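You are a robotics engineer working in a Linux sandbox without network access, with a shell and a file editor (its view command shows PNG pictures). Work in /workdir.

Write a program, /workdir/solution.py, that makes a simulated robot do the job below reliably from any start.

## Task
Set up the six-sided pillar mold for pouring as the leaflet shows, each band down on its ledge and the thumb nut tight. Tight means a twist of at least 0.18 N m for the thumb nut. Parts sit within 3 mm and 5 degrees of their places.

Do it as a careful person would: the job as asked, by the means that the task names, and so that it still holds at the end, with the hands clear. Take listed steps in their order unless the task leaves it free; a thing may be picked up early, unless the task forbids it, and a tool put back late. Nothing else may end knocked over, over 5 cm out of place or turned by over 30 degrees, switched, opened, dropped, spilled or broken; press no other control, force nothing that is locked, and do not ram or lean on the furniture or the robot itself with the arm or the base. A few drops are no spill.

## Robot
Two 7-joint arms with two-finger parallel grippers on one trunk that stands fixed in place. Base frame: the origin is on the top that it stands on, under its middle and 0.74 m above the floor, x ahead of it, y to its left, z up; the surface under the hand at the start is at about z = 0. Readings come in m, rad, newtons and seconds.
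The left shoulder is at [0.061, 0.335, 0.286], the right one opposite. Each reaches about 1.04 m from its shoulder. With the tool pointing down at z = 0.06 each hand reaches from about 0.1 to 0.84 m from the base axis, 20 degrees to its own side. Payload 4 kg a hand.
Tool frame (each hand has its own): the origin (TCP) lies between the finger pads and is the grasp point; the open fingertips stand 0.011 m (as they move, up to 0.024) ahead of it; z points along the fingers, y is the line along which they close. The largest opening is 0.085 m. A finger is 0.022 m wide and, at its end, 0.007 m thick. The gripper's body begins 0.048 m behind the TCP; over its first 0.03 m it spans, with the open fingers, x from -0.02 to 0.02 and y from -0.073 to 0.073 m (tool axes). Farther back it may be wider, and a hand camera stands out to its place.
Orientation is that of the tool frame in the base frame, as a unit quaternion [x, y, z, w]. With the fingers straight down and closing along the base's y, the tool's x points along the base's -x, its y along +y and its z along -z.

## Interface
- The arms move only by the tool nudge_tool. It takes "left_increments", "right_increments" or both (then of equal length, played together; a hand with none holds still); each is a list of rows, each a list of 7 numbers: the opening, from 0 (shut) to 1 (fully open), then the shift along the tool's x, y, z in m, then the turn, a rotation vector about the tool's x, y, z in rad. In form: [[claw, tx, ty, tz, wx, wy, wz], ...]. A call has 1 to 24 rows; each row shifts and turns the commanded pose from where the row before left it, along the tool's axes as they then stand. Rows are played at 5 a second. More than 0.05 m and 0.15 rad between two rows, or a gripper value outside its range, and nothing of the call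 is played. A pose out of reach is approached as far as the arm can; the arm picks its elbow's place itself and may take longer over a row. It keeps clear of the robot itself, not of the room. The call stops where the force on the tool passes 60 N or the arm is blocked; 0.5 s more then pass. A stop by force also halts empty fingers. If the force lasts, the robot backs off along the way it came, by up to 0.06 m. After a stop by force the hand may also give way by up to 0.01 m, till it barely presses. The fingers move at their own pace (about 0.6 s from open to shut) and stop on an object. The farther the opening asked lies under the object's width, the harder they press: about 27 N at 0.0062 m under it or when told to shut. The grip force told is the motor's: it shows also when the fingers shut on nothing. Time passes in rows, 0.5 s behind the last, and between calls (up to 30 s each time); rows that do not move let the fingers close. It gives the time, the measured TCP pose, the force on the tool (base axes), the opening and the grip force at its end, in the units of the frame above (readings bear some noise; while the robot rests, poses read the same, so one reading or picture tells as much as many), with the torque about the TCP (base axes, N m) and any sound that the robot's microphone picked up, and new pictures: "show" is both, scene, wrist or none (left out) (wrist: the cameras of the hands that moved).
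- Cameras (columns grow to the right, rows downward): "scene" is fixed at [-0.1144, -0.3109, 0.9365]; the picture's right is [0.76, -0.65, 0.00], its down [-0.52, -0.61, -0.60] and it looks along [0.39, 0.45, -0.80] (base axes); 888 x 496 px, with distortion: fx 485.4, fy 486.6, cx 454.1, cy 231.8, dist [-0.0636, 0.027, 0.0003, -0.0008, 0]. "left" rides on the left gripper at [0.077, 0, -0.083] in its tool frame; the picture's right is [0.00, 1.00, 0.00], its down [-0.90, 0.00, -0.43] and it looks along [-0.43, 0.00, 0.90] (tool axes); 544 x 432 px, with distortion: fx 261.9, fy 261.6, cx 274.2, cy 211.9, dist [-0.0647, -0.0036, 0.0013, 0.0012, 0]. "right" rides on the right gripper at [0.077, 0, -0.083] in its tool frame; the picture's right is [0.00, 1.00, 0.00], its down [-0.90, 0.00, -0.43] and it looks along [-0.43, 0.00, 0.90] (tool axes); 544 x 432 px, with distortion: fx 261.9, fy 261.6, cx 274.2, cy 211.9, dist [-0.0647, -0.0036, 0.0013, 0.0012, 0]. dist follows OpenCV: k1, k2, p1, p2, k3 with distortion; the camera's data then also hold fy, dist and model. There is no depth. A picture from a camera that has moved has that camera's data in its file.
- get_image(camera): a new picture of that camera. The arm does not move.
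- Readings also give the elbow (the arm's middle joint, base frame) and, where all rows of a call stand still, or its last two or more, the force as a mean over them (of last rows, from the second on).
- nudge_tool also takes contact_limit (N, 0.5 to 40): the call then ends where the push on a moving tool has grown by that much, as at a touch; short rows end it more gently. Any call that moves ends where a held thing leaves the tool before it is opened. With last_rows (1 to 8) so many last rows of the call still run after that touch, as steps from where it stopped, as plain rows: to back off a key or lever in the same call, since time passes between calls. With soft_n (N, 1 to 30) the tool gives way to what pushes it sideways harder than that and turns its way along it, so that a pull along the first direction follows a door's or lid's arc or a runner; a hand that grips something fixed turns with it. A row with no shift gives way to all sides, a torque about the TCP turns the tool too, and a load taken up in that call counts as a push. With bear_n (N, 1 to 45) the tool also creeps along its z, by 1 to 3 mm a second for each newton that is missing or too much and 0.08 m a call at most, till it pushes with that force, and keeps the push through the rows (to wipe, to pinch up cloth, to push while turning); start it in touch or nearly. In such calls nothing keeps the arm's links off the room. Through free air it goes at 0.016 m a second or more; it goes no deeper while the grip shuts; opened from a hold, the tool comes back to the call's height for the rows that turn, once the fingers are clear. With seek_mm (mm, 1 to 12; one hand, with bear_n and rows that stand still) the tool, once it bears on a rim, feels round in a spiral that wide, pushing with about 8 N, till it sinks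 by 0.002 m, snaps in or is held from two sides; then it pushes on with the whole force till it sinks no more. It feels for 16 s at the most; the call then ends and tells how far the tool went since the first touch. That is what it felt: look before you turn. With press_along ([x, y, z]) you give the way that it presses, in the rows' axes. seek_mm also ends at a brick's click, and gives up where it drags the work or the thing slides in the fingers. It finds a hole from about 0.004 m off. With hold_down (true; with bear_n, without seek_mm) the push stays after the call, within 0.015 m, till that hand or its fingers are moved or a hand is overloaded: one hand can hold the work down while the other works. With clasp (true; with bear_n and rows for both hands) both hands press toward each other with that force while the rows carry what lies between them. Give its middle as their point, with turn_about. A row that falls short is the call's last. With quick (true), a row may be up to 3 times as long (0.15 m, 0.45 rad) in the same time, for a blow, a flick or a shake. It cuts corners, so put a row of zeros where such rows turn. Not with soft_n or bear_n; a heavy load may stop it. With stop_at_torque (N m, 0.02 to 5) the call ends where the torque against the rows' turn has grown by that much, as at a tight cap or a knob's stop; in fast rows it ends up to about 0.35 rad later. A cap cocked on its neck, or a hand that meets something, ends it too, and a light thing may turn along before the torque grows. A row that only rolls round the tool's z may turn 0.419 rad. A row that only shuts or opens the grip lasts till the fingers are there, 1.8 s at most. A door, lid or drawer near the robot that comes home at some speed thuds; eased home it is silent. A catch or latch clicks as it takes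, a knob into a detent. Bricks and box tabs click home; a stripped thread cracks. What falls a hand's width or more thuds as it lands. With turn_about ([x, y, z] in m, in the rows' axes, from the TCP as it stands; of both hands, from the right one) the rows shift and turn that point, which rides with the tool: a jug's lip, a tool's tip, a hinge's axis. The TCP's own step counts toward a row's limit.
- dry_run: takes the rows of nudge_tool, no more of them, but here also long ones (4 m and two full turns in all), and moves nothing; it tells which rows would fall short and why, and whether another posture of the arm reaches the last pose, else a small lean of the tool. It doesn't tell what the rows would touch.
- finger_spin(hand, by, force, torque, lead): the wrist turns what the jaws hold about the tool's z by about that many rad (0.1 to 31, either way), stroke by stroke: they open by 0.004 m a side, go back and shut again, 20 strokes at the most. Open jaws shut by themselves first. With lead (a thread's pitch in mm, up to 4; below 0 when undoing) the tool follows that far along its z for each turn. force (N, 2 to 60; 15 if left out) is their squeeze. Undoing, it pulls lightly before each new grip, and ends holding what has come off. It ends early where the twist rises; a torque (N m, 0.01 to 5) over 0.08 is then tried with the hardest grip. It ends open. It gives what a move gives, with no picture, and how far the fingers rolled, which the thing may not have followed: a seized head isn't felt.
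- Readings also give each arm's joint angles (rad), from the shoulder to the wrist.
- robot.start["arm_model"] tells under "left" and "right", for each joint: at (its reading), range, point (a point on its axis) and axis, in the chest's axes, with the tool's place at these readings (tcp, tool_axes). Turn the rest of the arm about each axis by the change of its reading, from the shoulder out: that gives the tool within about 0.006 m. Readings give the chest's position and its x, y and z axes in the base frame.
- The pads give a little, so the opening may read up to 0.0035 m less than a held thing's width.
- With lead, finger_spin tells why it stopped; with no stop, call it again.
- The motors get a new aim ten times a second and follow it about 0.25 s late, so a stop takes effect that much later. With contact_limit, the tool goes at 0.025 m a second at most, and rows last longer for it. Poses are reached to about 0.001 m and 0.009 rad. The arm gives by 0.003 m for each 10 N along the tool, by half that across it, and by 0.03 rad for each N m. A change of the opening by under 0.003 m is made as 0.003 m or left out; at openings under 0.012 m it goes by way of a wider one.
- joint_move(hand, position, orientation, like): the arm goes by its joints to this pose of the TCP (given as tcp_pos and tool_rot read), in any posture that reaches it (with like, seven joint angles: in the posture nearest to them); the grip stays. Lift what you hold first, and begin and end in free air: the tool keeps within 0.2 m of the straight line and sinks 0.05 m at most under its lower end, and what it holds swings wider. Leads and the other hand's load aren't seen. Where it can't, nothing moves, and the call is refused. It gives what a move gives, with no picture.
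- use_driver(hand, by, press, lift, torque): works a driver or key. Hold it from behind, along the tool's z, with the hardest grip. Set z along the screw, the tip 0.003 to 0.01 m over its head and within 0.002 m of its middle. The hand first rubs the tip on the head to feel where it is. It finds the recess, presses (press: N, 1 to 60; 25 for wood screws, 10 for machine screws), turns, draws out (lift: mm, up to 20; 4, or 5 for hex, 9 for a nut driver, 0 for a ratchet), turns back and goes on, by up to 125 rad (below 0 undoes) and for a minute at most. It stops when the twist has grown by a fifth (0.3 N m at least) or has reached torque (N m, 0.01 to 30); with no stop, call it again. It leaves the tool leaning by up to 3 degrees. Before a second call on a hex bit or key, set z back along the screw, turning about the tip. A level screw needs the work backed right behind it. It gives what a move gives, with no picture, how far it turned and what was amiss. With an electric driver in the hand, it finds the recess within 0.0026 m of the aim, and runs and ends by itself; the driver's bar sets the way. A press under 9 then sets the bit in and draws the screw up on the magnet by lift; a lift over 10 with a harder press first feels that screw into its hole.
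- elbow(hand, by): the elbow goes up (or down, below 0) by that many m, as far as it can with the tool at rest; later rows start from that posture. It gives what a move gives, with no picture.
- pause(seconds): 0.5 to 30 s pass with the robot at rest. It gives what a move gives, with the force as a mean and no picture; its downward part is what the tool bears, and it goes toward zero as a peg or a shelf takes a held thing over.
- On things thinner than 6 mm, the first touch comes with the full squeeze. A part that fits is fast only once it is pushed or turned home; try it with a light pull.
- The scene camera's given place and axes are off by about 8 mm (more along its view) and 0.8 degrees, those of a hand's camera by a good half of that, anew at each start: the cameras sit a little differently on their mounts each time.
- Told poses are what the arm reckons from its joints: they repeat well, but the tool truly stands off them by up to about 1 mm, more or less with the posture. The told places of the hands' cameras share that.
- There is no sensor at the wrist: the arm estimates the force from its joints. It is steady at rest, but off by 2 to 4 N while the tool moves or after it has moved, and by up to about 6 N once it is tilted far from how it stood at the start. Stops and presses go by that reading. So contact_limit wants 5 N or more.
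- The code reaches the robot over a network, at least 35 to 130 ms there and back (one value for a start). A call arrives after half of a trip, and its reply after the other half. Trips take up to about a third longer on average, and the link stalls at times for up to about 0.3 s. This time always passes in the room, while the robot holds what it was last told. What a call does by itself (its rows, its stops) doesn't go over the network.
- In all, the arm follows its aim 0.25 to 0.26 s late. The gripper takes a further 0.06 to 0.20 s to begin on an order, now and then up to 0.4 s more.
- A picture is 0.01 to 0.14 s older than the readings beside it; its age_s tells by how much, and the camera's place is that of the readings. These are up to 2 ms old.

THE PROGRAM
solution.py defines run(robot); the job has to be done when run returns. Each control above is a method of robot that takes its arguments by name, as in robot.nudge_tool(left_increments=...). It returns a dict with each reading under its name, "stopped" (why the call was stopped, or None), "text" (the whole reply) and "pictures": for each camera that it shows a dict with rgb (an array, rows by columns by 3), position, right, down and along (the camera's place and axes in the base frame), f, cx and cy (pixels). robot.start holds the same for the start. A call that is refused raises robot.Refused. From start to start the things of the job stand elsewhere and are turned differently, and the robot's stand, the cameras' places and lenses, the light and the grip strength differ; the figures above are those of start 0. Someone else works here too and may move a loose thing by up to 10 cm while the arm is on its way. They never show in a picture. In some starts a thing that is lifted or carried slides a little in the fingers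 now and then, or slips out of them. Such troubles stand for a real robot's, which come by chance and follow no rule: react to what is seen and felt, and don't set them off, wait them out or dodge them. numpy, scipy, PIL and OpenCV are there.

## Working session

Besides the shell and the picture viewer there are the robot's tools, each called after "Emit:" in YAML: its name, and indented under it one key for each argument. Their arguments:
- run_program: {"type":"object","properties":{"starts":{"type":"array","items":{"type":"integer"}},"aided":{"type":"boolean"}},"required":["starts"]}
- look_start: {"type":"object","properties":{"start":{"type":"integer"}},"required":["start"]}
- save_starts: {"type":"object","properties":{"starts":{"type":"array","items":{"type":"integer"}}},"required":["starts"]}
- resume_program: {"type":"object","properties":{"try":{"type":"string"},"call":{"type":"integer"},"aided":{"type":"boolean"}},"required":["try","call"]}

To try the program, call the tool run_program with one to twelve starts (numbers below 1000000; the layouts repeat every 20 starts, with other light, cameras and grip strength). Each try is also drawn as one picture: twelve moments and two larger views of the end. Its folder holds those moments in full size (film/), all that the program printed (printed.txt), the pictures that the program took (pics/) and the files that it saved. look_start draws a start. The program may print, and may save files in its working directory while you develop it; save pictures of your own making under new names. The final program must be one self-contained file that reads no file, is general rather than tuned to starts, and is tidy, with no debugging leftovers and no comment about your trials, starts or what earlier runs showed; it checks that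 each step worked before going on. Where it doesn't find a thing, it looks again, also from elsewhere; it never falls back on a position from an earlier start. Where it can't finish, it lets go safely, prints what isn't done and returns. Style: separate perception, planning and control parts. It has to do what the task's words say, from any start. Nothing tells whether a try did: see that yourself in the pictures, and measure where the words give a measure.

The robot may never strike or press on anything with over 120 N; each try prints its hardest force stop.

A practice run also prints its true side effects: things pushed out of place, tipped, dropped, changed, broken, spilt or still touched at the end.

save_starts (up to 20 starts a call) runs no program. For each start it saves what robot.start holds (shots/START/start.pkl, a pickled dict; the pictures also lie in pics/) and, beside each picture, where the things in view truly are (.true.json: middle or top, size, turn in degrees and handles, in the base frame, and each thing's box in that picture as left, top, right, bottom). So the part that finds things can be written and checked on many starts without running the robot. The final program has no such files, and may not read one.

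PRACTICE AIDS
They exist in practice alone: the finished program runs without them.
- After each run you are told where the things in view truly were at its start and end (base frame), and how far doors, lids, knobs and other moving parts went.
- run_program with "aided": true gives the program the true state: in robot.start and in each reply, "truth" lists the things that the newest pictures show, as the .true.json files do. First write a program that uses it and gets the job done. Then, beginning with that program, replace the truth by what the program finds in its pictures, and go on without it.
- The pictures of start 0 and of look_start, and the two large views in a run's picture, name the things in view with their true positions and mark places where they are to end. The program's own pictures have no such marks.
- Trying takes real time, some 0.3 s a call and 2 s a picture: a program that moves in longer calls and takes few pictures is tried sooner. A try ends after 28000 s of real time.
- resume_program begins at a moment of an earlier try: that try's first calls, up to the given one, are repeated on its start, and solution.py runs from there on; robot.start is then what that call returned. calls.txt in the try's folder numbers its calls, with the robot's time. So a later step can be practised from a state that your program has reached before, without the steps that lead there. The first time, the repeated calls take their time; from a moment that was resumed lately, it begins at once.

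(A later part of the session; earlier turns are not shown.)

```bash
cd /workdir; sed -n 300,600p src/50_control.py; cat dev/cfg.py dev/tail.py
```

```text
        """Looks over the whole table for the leaflet, the foot and the parts that are still loose."""
        scene = self.scene
        pictures = self.look_round()
        if not scene.leaflet:
            scene.find_leaflet(pictures)
        scene.find_foot(pictures)
        if not scene.foot:
            raise Setback("the foot is not to be seen")
        wanted, scene.loose = ORDER[len(scene.built) + bool(self.holder or self.placed is not None):], []
        if scene.calibrated:
            scene.fallen.add(ORDER[len(scene.built)])
            for thing in scene.find_parts(pictures, wanted):
                if thing.kind in scene.fallen or quarter_turns(thing.T):
                    self.look_closely(thing)
            return
        for arm in reversed(self.hands):
            pictures += self.look_from(arm, self.planner.views(arm, scene.foot.middle, 0.2, 3, 0.0))
        scene.calibrate(pictures)
        scene.find_parts(pictures, wanted)
        scene.adjust(pictures, [scene.foot] + [thing for thing in scene.loose if thing.kind is not HALF])

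    def lose(self, kind, point, message):
        self.lost = kind, point
        self.scene.fallen.add(kind)
        raise Setback(message)

    def search(self):
        """Looks for a lost part round the place where it was last seen, and else everywhere."""
        (kind, point), self.lost, scene = self.lost, None, self.scene
        if norm((point - scene.foot.middle)[:2]) < 0.04:
            pictures = self.look_at_mold()
            for seat in self.planner.seats(kind)[:6 if kind is HALF else 1]:
                if scene.find_on_mold(pictures, kind, seat):
                    self.placed = seat
                    return
        pictures = self.look_at(point * (1, 1, 0), 0.28, 4)
        wanted = [kind] + scene.drop_strays(pictures, point, 0.18)
        scene.fallen.update(wanted)
        found = scene.find_parts(pictures, wanted, nearby(point, 0.2)) if pictures else []
        if not all([self.look_closely(thing) for thing in found]) or len(found) < len(wanted):
            self.survey()

    def look_closely(self, thing):
        """Finds out from close by how a part lies that may have fallen. Returns whether it is there."""
        scene = self.scene
        pictures = self.look_at(thing.middle, 0.18, 3)
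        if not pictures:
            return True
        scene.loose.remove(thing)
        found = scene.find_parts(pictures, [thing.kind], nearby(thing.middle, 0.09))
        for thing in found:
            scene.settle_pose(pictures, thing)
        return bool(found)

    def look_at_mold(self):
        return self.look_at(apply(self.scene.foot.T, (0, 0, 0.07)), 0.19, 2)

    # ---- Taking a part ----

    def hover_over(self, kind):
        """Brings a hand over a loose part of this kind. Returns the grasp for it as it now lies, and the picture."""
        scene = self.scene
        for _ in range(4):
            grasp = self.planner.grasp_for(scene.loose_of(kind))
            if not grasp:
                scene.loose = [thing for thing in scene.loose if thing.kind is not kind]
                raise Setback(f"there is no way to take the {kind.name}")
            hand, planned = self.use(grasp.arm), grasp.pick
            self.go(grasp.overlook)
            picture = hand.look()
            if not scene.look_for([picture], grasp.thing):
                scene.loose.remove(grasp.thing)
                self.lose(kind, grasp.thing.middle, f"the {kind.name} is not where it was")
            scene.check_round(picture, grasp.thing)
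            if np.all(np.less(gap(planned, grasp.pick), (0.008, 8 * DEG))) and self.planner.approach(grasp) < np.inf:
                return grasp, picture
        raise Setback(f"the {kind.name} does not stay in its place")

    def take(self, kind):
        grasp, overview = self.hover_over(kind)
        hand, thing, scene = self.hand, grasp.thing, self.scene
        hand.asked = grasp.opening
        self.go(grasp.near)
        picture = hand.look()
        if not scene.track([picture], thing):
            raise Setback(f"the {kind.name} does not show between the fingers")
        scene.track([picture, overview], thing)
        hand.settle(grasp.near)
        hand.feel(grasp.pick, 10)
        if hand.pose[2, 3] > grasp.pick[2, 3] + 2.5 * MM:
            self.planner.shunned.append((hand.arm, grasp.pick))
            raise Setback(f"the fingers met something above the {kind.name}")
        hand.settle(grasp.pick, 0.6 * MM)
        x, _, z = (inverse(hand.pose) @ grasp.pick)[:3, 3]
        hold = grasp.load.hold
        hand.grip(hold.grip_opening)
        if not hold.least_opening < hand.opening < hold.width + 0.004:
            self.planner.shunned.append((hand.arm, grasp.pick))
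            scene.loose.remove(thing)
            hand.grip(grasp.opening)
            self.lose(kind, thing.middle, f"the fingers did not close on the {kind.name} as they should")
        scene.loose.remove(thing)
        hand.load, self.refusals = Thing(kind, shift(x, 0, z) @ grasp.load.T, hold, thing), 0
        hand.lift(0.03)
        self.check_load()

    def check_load(self):
        """Looks how the part sits in the working hand. Returns the picture, and whether the part shows in it."""
        hand, load = self.hand, self.hand.load
        picture = hand.look()
        if hand.opening <= load.hold.least_opening:
            hand.load = None
            self.lose(load.kind, apply(hand.pose, load.middle), f"the {load.kind.name} is not in the hand")
        return picture, self.scene.track_load(picture, load)

    def let_go(self):
        """Opens the fingers and draws them up clear."""
        hand, load = self.hand, self.hand.load
        thing, hand.load = Thing(load.kind, hand.pose @ load.T), None
        hand.grip(load.hold.let_go_opening)
        top = max(each.top for each in [thing] + self.scene.mold if norm((each.middle - thing.middle)[:2]) < 0.04)
        hand.follow(line(hand.pose, drawn_out(hand.pose, hand.opening, top + 0.015), 0.015))
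        hand.asked = OPEN

    def set_down(self, spot):
        """Leaves the held part on the table in this pose, or else in any."""
        hand, load = self.hand, self.hand.load
        spot = self.planner.any_spot(hand.arm, load) if spot is None else spot
        if spot is None:
            raise Setback(f"there is no place for the {load.kind.name}")
        try:
            self.go(raised(tool_at_rest(load, spot), 0.03))
            self.check_load()
            goal = tool_at_rest(load, spot)
            hand.settle(raised(goal, 0.008), 0.6 * MM)
            hand.feel(raised(goal, -0.003), 8)
            if hand.pose[2, 3] > goal[2, 3] + 0.006:
                raise Setback(f"the {load.kind.name} met something above the table")
        except Setback:
            self.planner.shunned.append((hand.arm, tool_at_rest(load, spot)))
            raise
        self.let_go()
        self.scene.loose.append(Thing(load.kind, spot))

    # ---- Putting a part in ----

    def deliver(self, hand):
        """Puts the held part in, or sets it down to take it anew if that cannot be done as it is held."""
        kind = hand.load.kind
        if hand.opening <= hand.load.hold.least_opening:
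            self.check_load()
        _, seat = self.planner.seat_for(hand.arm, hand.load)
        if seat is None or self.refusals:
            return self.set_down(self.planner.spot_for(hand.arm, hand.load)[1])
        self.put_in(seat)
        self.placed = seat
        if kind is NUT:
            self.tighten()
        self.let_go()
        if kind is SEAL:
            self.press_seal()

    def tool_for(self, seat, height, aside=(0.0, 0.0)):
        """The tool pose that has the held part over its seat, with its underside at a height."""
        load = self.hand.load
        return self.scene.foot.T @ seat @ shift(*aside, height - load.kind.seat) @ inverse(load.T)

    def aim(self):
        """Measures the held part and the foot in one picture."""
        picture, seen = self.check_load()
        if not seen:
            self.refusals += 1
            raise Setback(f"the {self.hand.load.kind.name} does not show between the fingers")
        if not self.scene.track([picture], self.scene.foot):
            self.scene.forget_foot()
            raise Setback("the foot is not where it was")

    def put_in(self, seat):
        """Lowers the held part to where it is let go. If it meets a rim, it tries close beside."""
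        hand, kind = self.hand, self.hand.load.kind
        outward = np.array([0.0, 0.004 if kind is HALF else 0.0])   # a half passes the seal's top at a distance
        self.go(self.tool_for(seat, self.planner.over_mold(kind), outward))
        self.aim()
        hand.settle(self.tool_for(seat, self.planner.over_mold(kind), outward), 0.8 * MM)
        for aside in CLOSE_BESIDE:
            hand.feel(self.tool_for(seat, kind.entry + 0.007, outward), 10)
            self.aim()
            hand.settle(self.tool_for(seat, kind.entry + 0.005, outward + aside))
            if kind is HALF:
                hand.feel(self.tool_for(seat, 0.0355, outward + aside), 10)
                if hand.load_height < 0.038:
                    hand.feel(self.tool_for(seat, 0.0345, 0.15 * outward + aside), 10)
            if kind is not HALF or hand.load_height < 0.038:
                hand.feel(self.tool_for(seat, kind.release - 0.002, 0.08 * outward + aside), kind.push)
            if hand.load_height < kind.release + kind.slack:
                return
            print(f"The {kind.name} stopped {(hand.load_height - kind.release) / MM:.1f} mm high.")
            hand.lift(kind.entry + 0.007 - hand.load_height)
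        self.refusals += 1
        raise Setback(f"the {kind.name} does not go in")

    def press_seal(self):
        """Slides the seal down the pin: with level fingertips at first, then leaning past the pin's top."""
        home = SEAL.seat + 0.024
        for tilts, top, end in (((0.0,), 0.168, 0.105), ((-30 * DEG, 30 * DEG), 0.112, home)):
            arm, R = self.planner.push_on_seal(tilts, (top, end))
            if not arm:
                raise Setback("there is no way to push the seal")
            hand = self.use(arm)
            self.go(raised(self.planner.fingers_on_pin(R, 0.168), 0.02))
            self.scene.track([hand.look()], self.scene.foot)
            hand.grip(STRADDLE)
            hand.settle(self.planner.fingers_on_pin(R, 0.172))
            goal = self.planner.fingers_on_pin(R, end)
            for force, circling in ((25, 0.0012), (32, 0.0018), (40, 0.0022), (45, 0.0022), (45, 0.0015)):
                if end > home or hand.pose[2, 3] > goal[2, 3] + 0.015:
                    hand.follow(line(hand.pose, raised(goal, -0.003), 0.004), contact_limit=25)
                    print(f"seal push: {(hand.pose[2, 3] - goal[2, 3]) / MM:.1f} mm left", hand.reading("force"))
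                if end == home and hand.pose[2, 3] < goal[2, 3] + 0.015:
                    hand.bear_down(force, circling)
                    print(f"seal bear: {(hand.pose[2, 3] - goal[2, 3]) / MM:.1f} mm left", hand.reading("force"))
                if hand.pose[2, 3] < goal[2, 3] + (0.002 if end == home else 0.006):
                    break
            hand.lift(0.012)
            hand.travel(line(hand.pose, self.planner.fingers_on_pin(R, 0.18), 0.02))
            hand.asked = OPEN

    def tighten(self):
        """Runs the nut between the fingers down, and measures the twist that it then takes."""
        hand = self.hand
        for _ in range(6):
            reply = hand.call("finger_spin", hand=hand.side, by=31, force=15, torque=self.TWIST_ASKED, lead=0.8)
            print("spin", reply["stopped"], hand.pose[2, 3], hand.opening)
            if reply["stopped"]:
                break
        hand.grip(NUT.holds[0].let_go_opening)
        free = np.mean([hand.torque_after_roll(-0.12) for _ in range(8)])
        hand.grip(0.0)
        hand.torque_after_roll(0.12, bear_n=self.STEADYING)
        twists = []
        while len(twists) < 4 or len(twists) < 7 and np.mean(twists[-4:]) < self.TWIST_ASKED:
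            twists.append(hand.torque_after_roll(0.12, bear_n=self.STEADYING) - free)
        self.twist = np.mean(twists[-5:])
        print(f"Twist on the nut: {self.twist:.2f} N m.", free, np.array(twists))

    def tighten_anew(self, nut):
        """Takes hold of the nut where it sits on the pin, and tightens it."""
        grasp = self.planner.grasp_to_turn(nut)
        if not grasp:
            raise Setback("there is no way to reach the thumb nut")
        hand = self.use(grasp.arm)
        self.go(grasp.near)
        hand.grip(grasp.opening)
        hand.feel(grasp.pick, 10)
        self.tighten()
        hand.grip(grasp.opening)
        self.back_off()

    def inspect(self, kind):
        """Checks by sight that the part left on the mold sits in its place, and counts it as built in."""
        scene, seat = self.scene, self.placed
        part = scene.find_on_mold(self.look_at_mold(), kind, seat)
        if not part:
            self.placed = None
            self.lose(kind, scene.foot.middle, f"the {kind.name} does not show on the mold")
        error = inverse(scene.foot.T @ seat) @ part.T
        print(f"{kind.name}: {np.round(error[:3, 3] / MM, 1)} mm, {np.round(rotvec_of(error) / DEG, 1)} degrees")
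        upright = lean_of(error) < 4 * DEG
        if kind is NUT and upright and (self.twist < self.TWIST_NEEDED or error[2, 3] >= kind.tolerance):
            self.twist = 0.0
            self.tighten_anew(part)
        elif upright and error[2, 3] < kind.tolerance:
            self.placed = None
            scene.built.append(Thing(kind, seat @ shift(*error[:2, 3]) @ turn(yaw_of(error))))
        elif kind is SEAL:
            self.press_seal()
        else:
            self.placed = None
            scene.loose.append(part)
            raise Setback(f"the {kind.name} is not seated")


def run(robot):
    Job(robot).run()
_DROPS = {0: 1, 1: 1, 2: 1, 3: 1}; _UNTIL = 3; _SEED = 0


# ---- development hooks ----
import pickle, traceback
_LOG = []; _TRUTH = {}; _N = [0]
_NAMES = {'mold foot': FOOT, 'wick pin': PIN, 'mold seal': SEAL, 'mold half': HALF, 'wide band': WIDE_BAND, 'narrow band': NARROW_BAND, 'centering cap': CAP, 'thumb nut': NUT}
_call = Hand.call
def _c(self, control, **a):
    r = _call(self, control, **a); _N[0] += 1
    for ln in r['text'].split('\n'):
        if 'sound' in ln.lower() or 'heard' in ln.lower(): _say('   #%d SOUND' % _N[0], ln[:120])
    if r.get('pictures') and self.side in r['pictures']:
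        d = dict(r['pictures'][self.side]); d.update(loaded=bool(self.load), hand=self.side, tcp=self.pose, opening=self.opening, truth=r.get('truth'), call=_N[0], tag=' '.join(f.name for f in traceback.extract_stack()[-6:-2]))
        _snap(); _LOG.append(d)
    if r['stopped'] and 'as much as was asked' not in str(r['stopped']) or _VERB: _say('   #%d' % _N[0], control, 'stopped:', r['stopped'], self.reading('force'))
    return r
Hand.call = _c
_VERB = False
def _snap():
    if _LOG and 'scene' not in _LOG[-1] and _JOB:
        j = _JOB[0]
        _LOG[-1]['scene'] = [(t.kind.name, t.T, t.held) for t in j.scene.things + [h.load for h in j.hands.values() if h.load]] + _EXTRA
        _LOG[-1]['mount'] = j.scene.mounts[_LOG[-1]['hand']].T
_JOB = []; _EXTRA = []; _OUT = []
def _say(*a):
    _OUT.append(' '.join(str(x) for x in a))
_print = print
def print(*a):
    _say('> #%d' % _N[0], *a)
    if str(a[0])[0].isupper(): _print('#%d' % _N[0], ' '.join(map(str, a))[:150])
def _wrap(cls, name, after=None):
    f = getattr(cls, name)
    def g(self, *a, **k):
        r = f(self, *a, **k)
        if after: after(self, r, *a)
        return r
    setattr(cls, name, g)
def _load(sc, r, picture, load):
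    _snap()
    d = load.T @ inverse(getattr(load, '_first', load.T)); load._first = getattr(load, '_first', load.T)
    _say('   #%d load %s %s agr %.2f open %.4f drift %s %s' % (_N[0], load.kind.name, r, agreement(sight([picture], load)), _JOB[0].hand.opening, np.round((load.T[:3, 3] - load._first[:3, 3]) / MM, 1), np.round(rotvec_of(d) / DEG, 1)))
_wrap(Scene, 'track_load', _load)
_wrap(Scene, 'track', lambda sc, r, pictures, thing, *a: _say('   #%d track %s %s %s %.1f agr %.2f' % (_N[0], thing.kind.name, r, np.round(thing.T[:2, 3] / MM, 1), yaw_of(thing.T) / DEG, agreement(sight(pictures, thing, sc.others(thing))))))
_wrap(Hand, 'feel', lambda h, r, goal, f: _say('   #%d feel left %s F %s' % (_N[0], np.round((h.pose[:3, 3] - goal[:3, 3]) / MM, 1), h.reading('force'))))
_RNG = [None]; _DONE = set()
_travel = Hand.travel
def _t(self, poses):
    names = [f.name for f in traceback.extract_stack()]
    if self.load and 'put_in' in names and names[-2] == 'go':
        step = len(_JOB[0].scene.built)
        if step not in _DONE:
            _DONE.add(step)
            if _RNG[0].random() < _DROPS.get(step, 0):
                i = int(_RNG[0].integers(1, len(poses)))
                _travel(self, poses[:i])
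                self.asked = min(OPEN, self.load.hold.width + 0.012)
                self.follow(poses[i:i + 2])
                self.grip(self.load.hold.grip_opening)
                print('Test drop', self.load.kind.name, i, len(poses), np.round(apply(self.pose, self.load.middle), 3))
                raise Setback('test drop')
    return _travel(self, poses)
Hand.travel = _t
_build = Job.build_in
def _b(self, kind, step):
    if step > _UNTIL: raise Setback('end of test')
    return _build(self, kind, step)
Job.build_in = _b
def _found(sc, r, pictures, kinds, *a):
    _snap()
    if sc.fallen: _say('   #%d found' % _N[0], [k.name for k in kinds], [(t.kind.name, np.round(t.middle, 3), round(lean_of(t.T) / DEG), round(agreement(sight(pictures, t, sc.others(t))), 2)) for t in r])
_wrap(Scene, 'find_parts', _found)
_wrap(Planner, 'grasp_for', lambda p, g, things: _say('   #%d grasp' % _N[0], g and (g.arm.side, g.thing.kind.name, g.thing.kind.holds.index(g.load.hold), np.round(tool_angles(g.pick) / DEG), np.round(g.pick[:3, 3], 3))))
_wrap(Job, 'set_down', lambda j, r, spot: _say('   #%d set down' % _N[0], np.round(j.scene.loose[-1].middle, 3), round(lean_of(j.scene.loose[-1].T) / DEG), np.round(tool_angles(j.hand.pose) / DEG)))
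def run(robot):
    _RNG[0] = np.random.default_rng(int(robot.start['pictures']['scene']['rgb'].sum()) + _SEED)
    np.set_printoptions(precision=3, suppress=True, linewidth=200)
    job = Job(robot); _JOB.append(job)
    try: job.run()
    except Exception:
        _print(traceback.format_exc()[-700:])
    _snap()
    pickle.dump(_LOG, open('shots.pkl', 'wb')); open('log.txt', 'w').write('\n'.join(_OUT) + '\n')
```

```bash
cd /workdir; cat dev/t16.py; cat dev/ed.py; cat dev/drops.py; ls runs | tail -30
```

```text
exec(open('/workdir/dev/drops.py').read())
import multiprocessing as mp
def job(a):
    n,R=a; est=[]; out=[]; ims=[]
    for i,r in enumerate(R):
        if not r['truth']: continue
        k=K[r['kind']]; c=np.array(r['truth']['centre'])
        sc=scene_of(r); sc.loose+=est; t0=time.time()
        use=len(sys.argv)<2 or any(f'{n}.{i}'.startswith(x) or x==k.name for x in sys.argv[1:])
        if not use:
            if (n,i) in OLD: est.append(Thing(k,OLD[n,i]))
            continue
        ps=pics(r['wide'][:4]); msg=''
        for stage in range(2):
            F=sc.find_fallen(ps,k,nearby(r['point'],0.25) if stage==0 else nearby(t.middle,0.09),k.clarity if stage==0 else max(k.clarity,0.33)); t=F[0] if F else None
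            if not t: msg+=' none %s'%sc.dbg; break
            e=norm(t.middle-c)/MM
            msg+=' | err %5.1f tilt %3.0f %s'%(e,lean_of(t.T)/DEG,(len(F),[(int(a),float(b)) for a,b in sc.dbg]))
            if stage==1 or not r['close']: break
            if e>40: t.T=shift(*(c-t.middle))@t.T
            ps=pics(r['close'])
        dt=abs(lean_of(t.T)/DEG-r['truth']['tilt']) if t else 99
        if t and 'band' in k.name: dt=min(dt,abs(180-lean_of(t.T)/DEG-r['truth']['tilt']))
        ok=t and e<3.5 and dt<5
        print(f"{n}.{i} {k.name:13s} {r['truth']['tilt']:3d} {'ok ' if ok else 'BAD'}{msg} {time.time()-t0:.0f}s",flush=True)
        if t:
            est.append(t); out.append(((n,i),t.T))
            if not ok:
                for p in ps[:2]:
                    im,u=draw(p,[t],2)
                    if u is not None: o=crop(im,u,300); cv2.putText(o,f'{n}.{i}',(3,14),0,0.5,(0,0,255),1); ims.append(o)
    return out,ims
import os
OLD=pickle.load(open('/workdir/dev/est.pkl','rb')) if os.path.exists('/workdir/dev/est.pkl') else {}
cv2.setNumThreads(1)
with mp.get_context('fork').Pool(2) as P: res=P.map(job,list(records()),1)
OLD.update(dict(x for o,_ in res for x in o)); pickle.dump(OLD,open('/workdir/dev/est.pkl','wb'))
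ims=[x for _,m in res for x in m]
if ims: sheet(ims,6,'/workdir/dev/o.png')
def edit(path, *pairs):
    path='/workdir/'+path; s=open(path).read()
    for a,b in pairs:
        assert s.count(a)==1,(path,a,s.count(a))
        s=s.replace(a,b)
    open(path,'w').write(s)
def between(path,a,b,new):
    path='/workdir/'+path; s=open(path).read()
    assert s.count(a)==1,(a,s.count(a))
    i=s.index(a); j=s.index(b,i+1) if b else len(s)
    open(path,'w').write(s[:i]+new+s[j:])
exec(open('/workdir/dev/load.py').read())
K={k.name:k for k in NAMES.values()}
def records():
    for f in sorted(glob.glob('/workdir/runs/03[34]_start*/drops.pkl')+glob.glob('/workdir/dev/x_start*/drops.pkl')):
        yield f.split('start')[1][:3], pickle.load(open(f,'rb'))
def pics(shots): return [Picture(s,s['tcp'],Mount(s['mount']),s['opening']) for s in shots]
def scene_of(r):
    sc=Scene(); sc.calibrated=True
    for n,T in r['scene']:
        if n=='leaflet': sc.leaflet=Thing(LEAFLET,T)
        elif n=='foot': sc.foot=Thing(FOOT,T)
        elif n in K:
            if norm((T[:3,3]-sc.foot.T[:3,3])[:2])<0.01: sc.built.append(Thing(K[n],inverse(sc.foot.T)@T))
            else: sc.loose.append(Thing(K[n],T))
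    return sc
021_start125
021_start126
021_start127
021_start128
021_start129
021_start130
022_start121
023_start121
024_start129
025_start200
025_start201
025_start202
025_start203
026_start202
027_start202
028_start202
029_start202
030_start202
031_start202
032_start202
033_start204
033_start205
034_start206
034_start207
034_start208
034_start209
034_start210
034_start211
034_start212
034_start213
```

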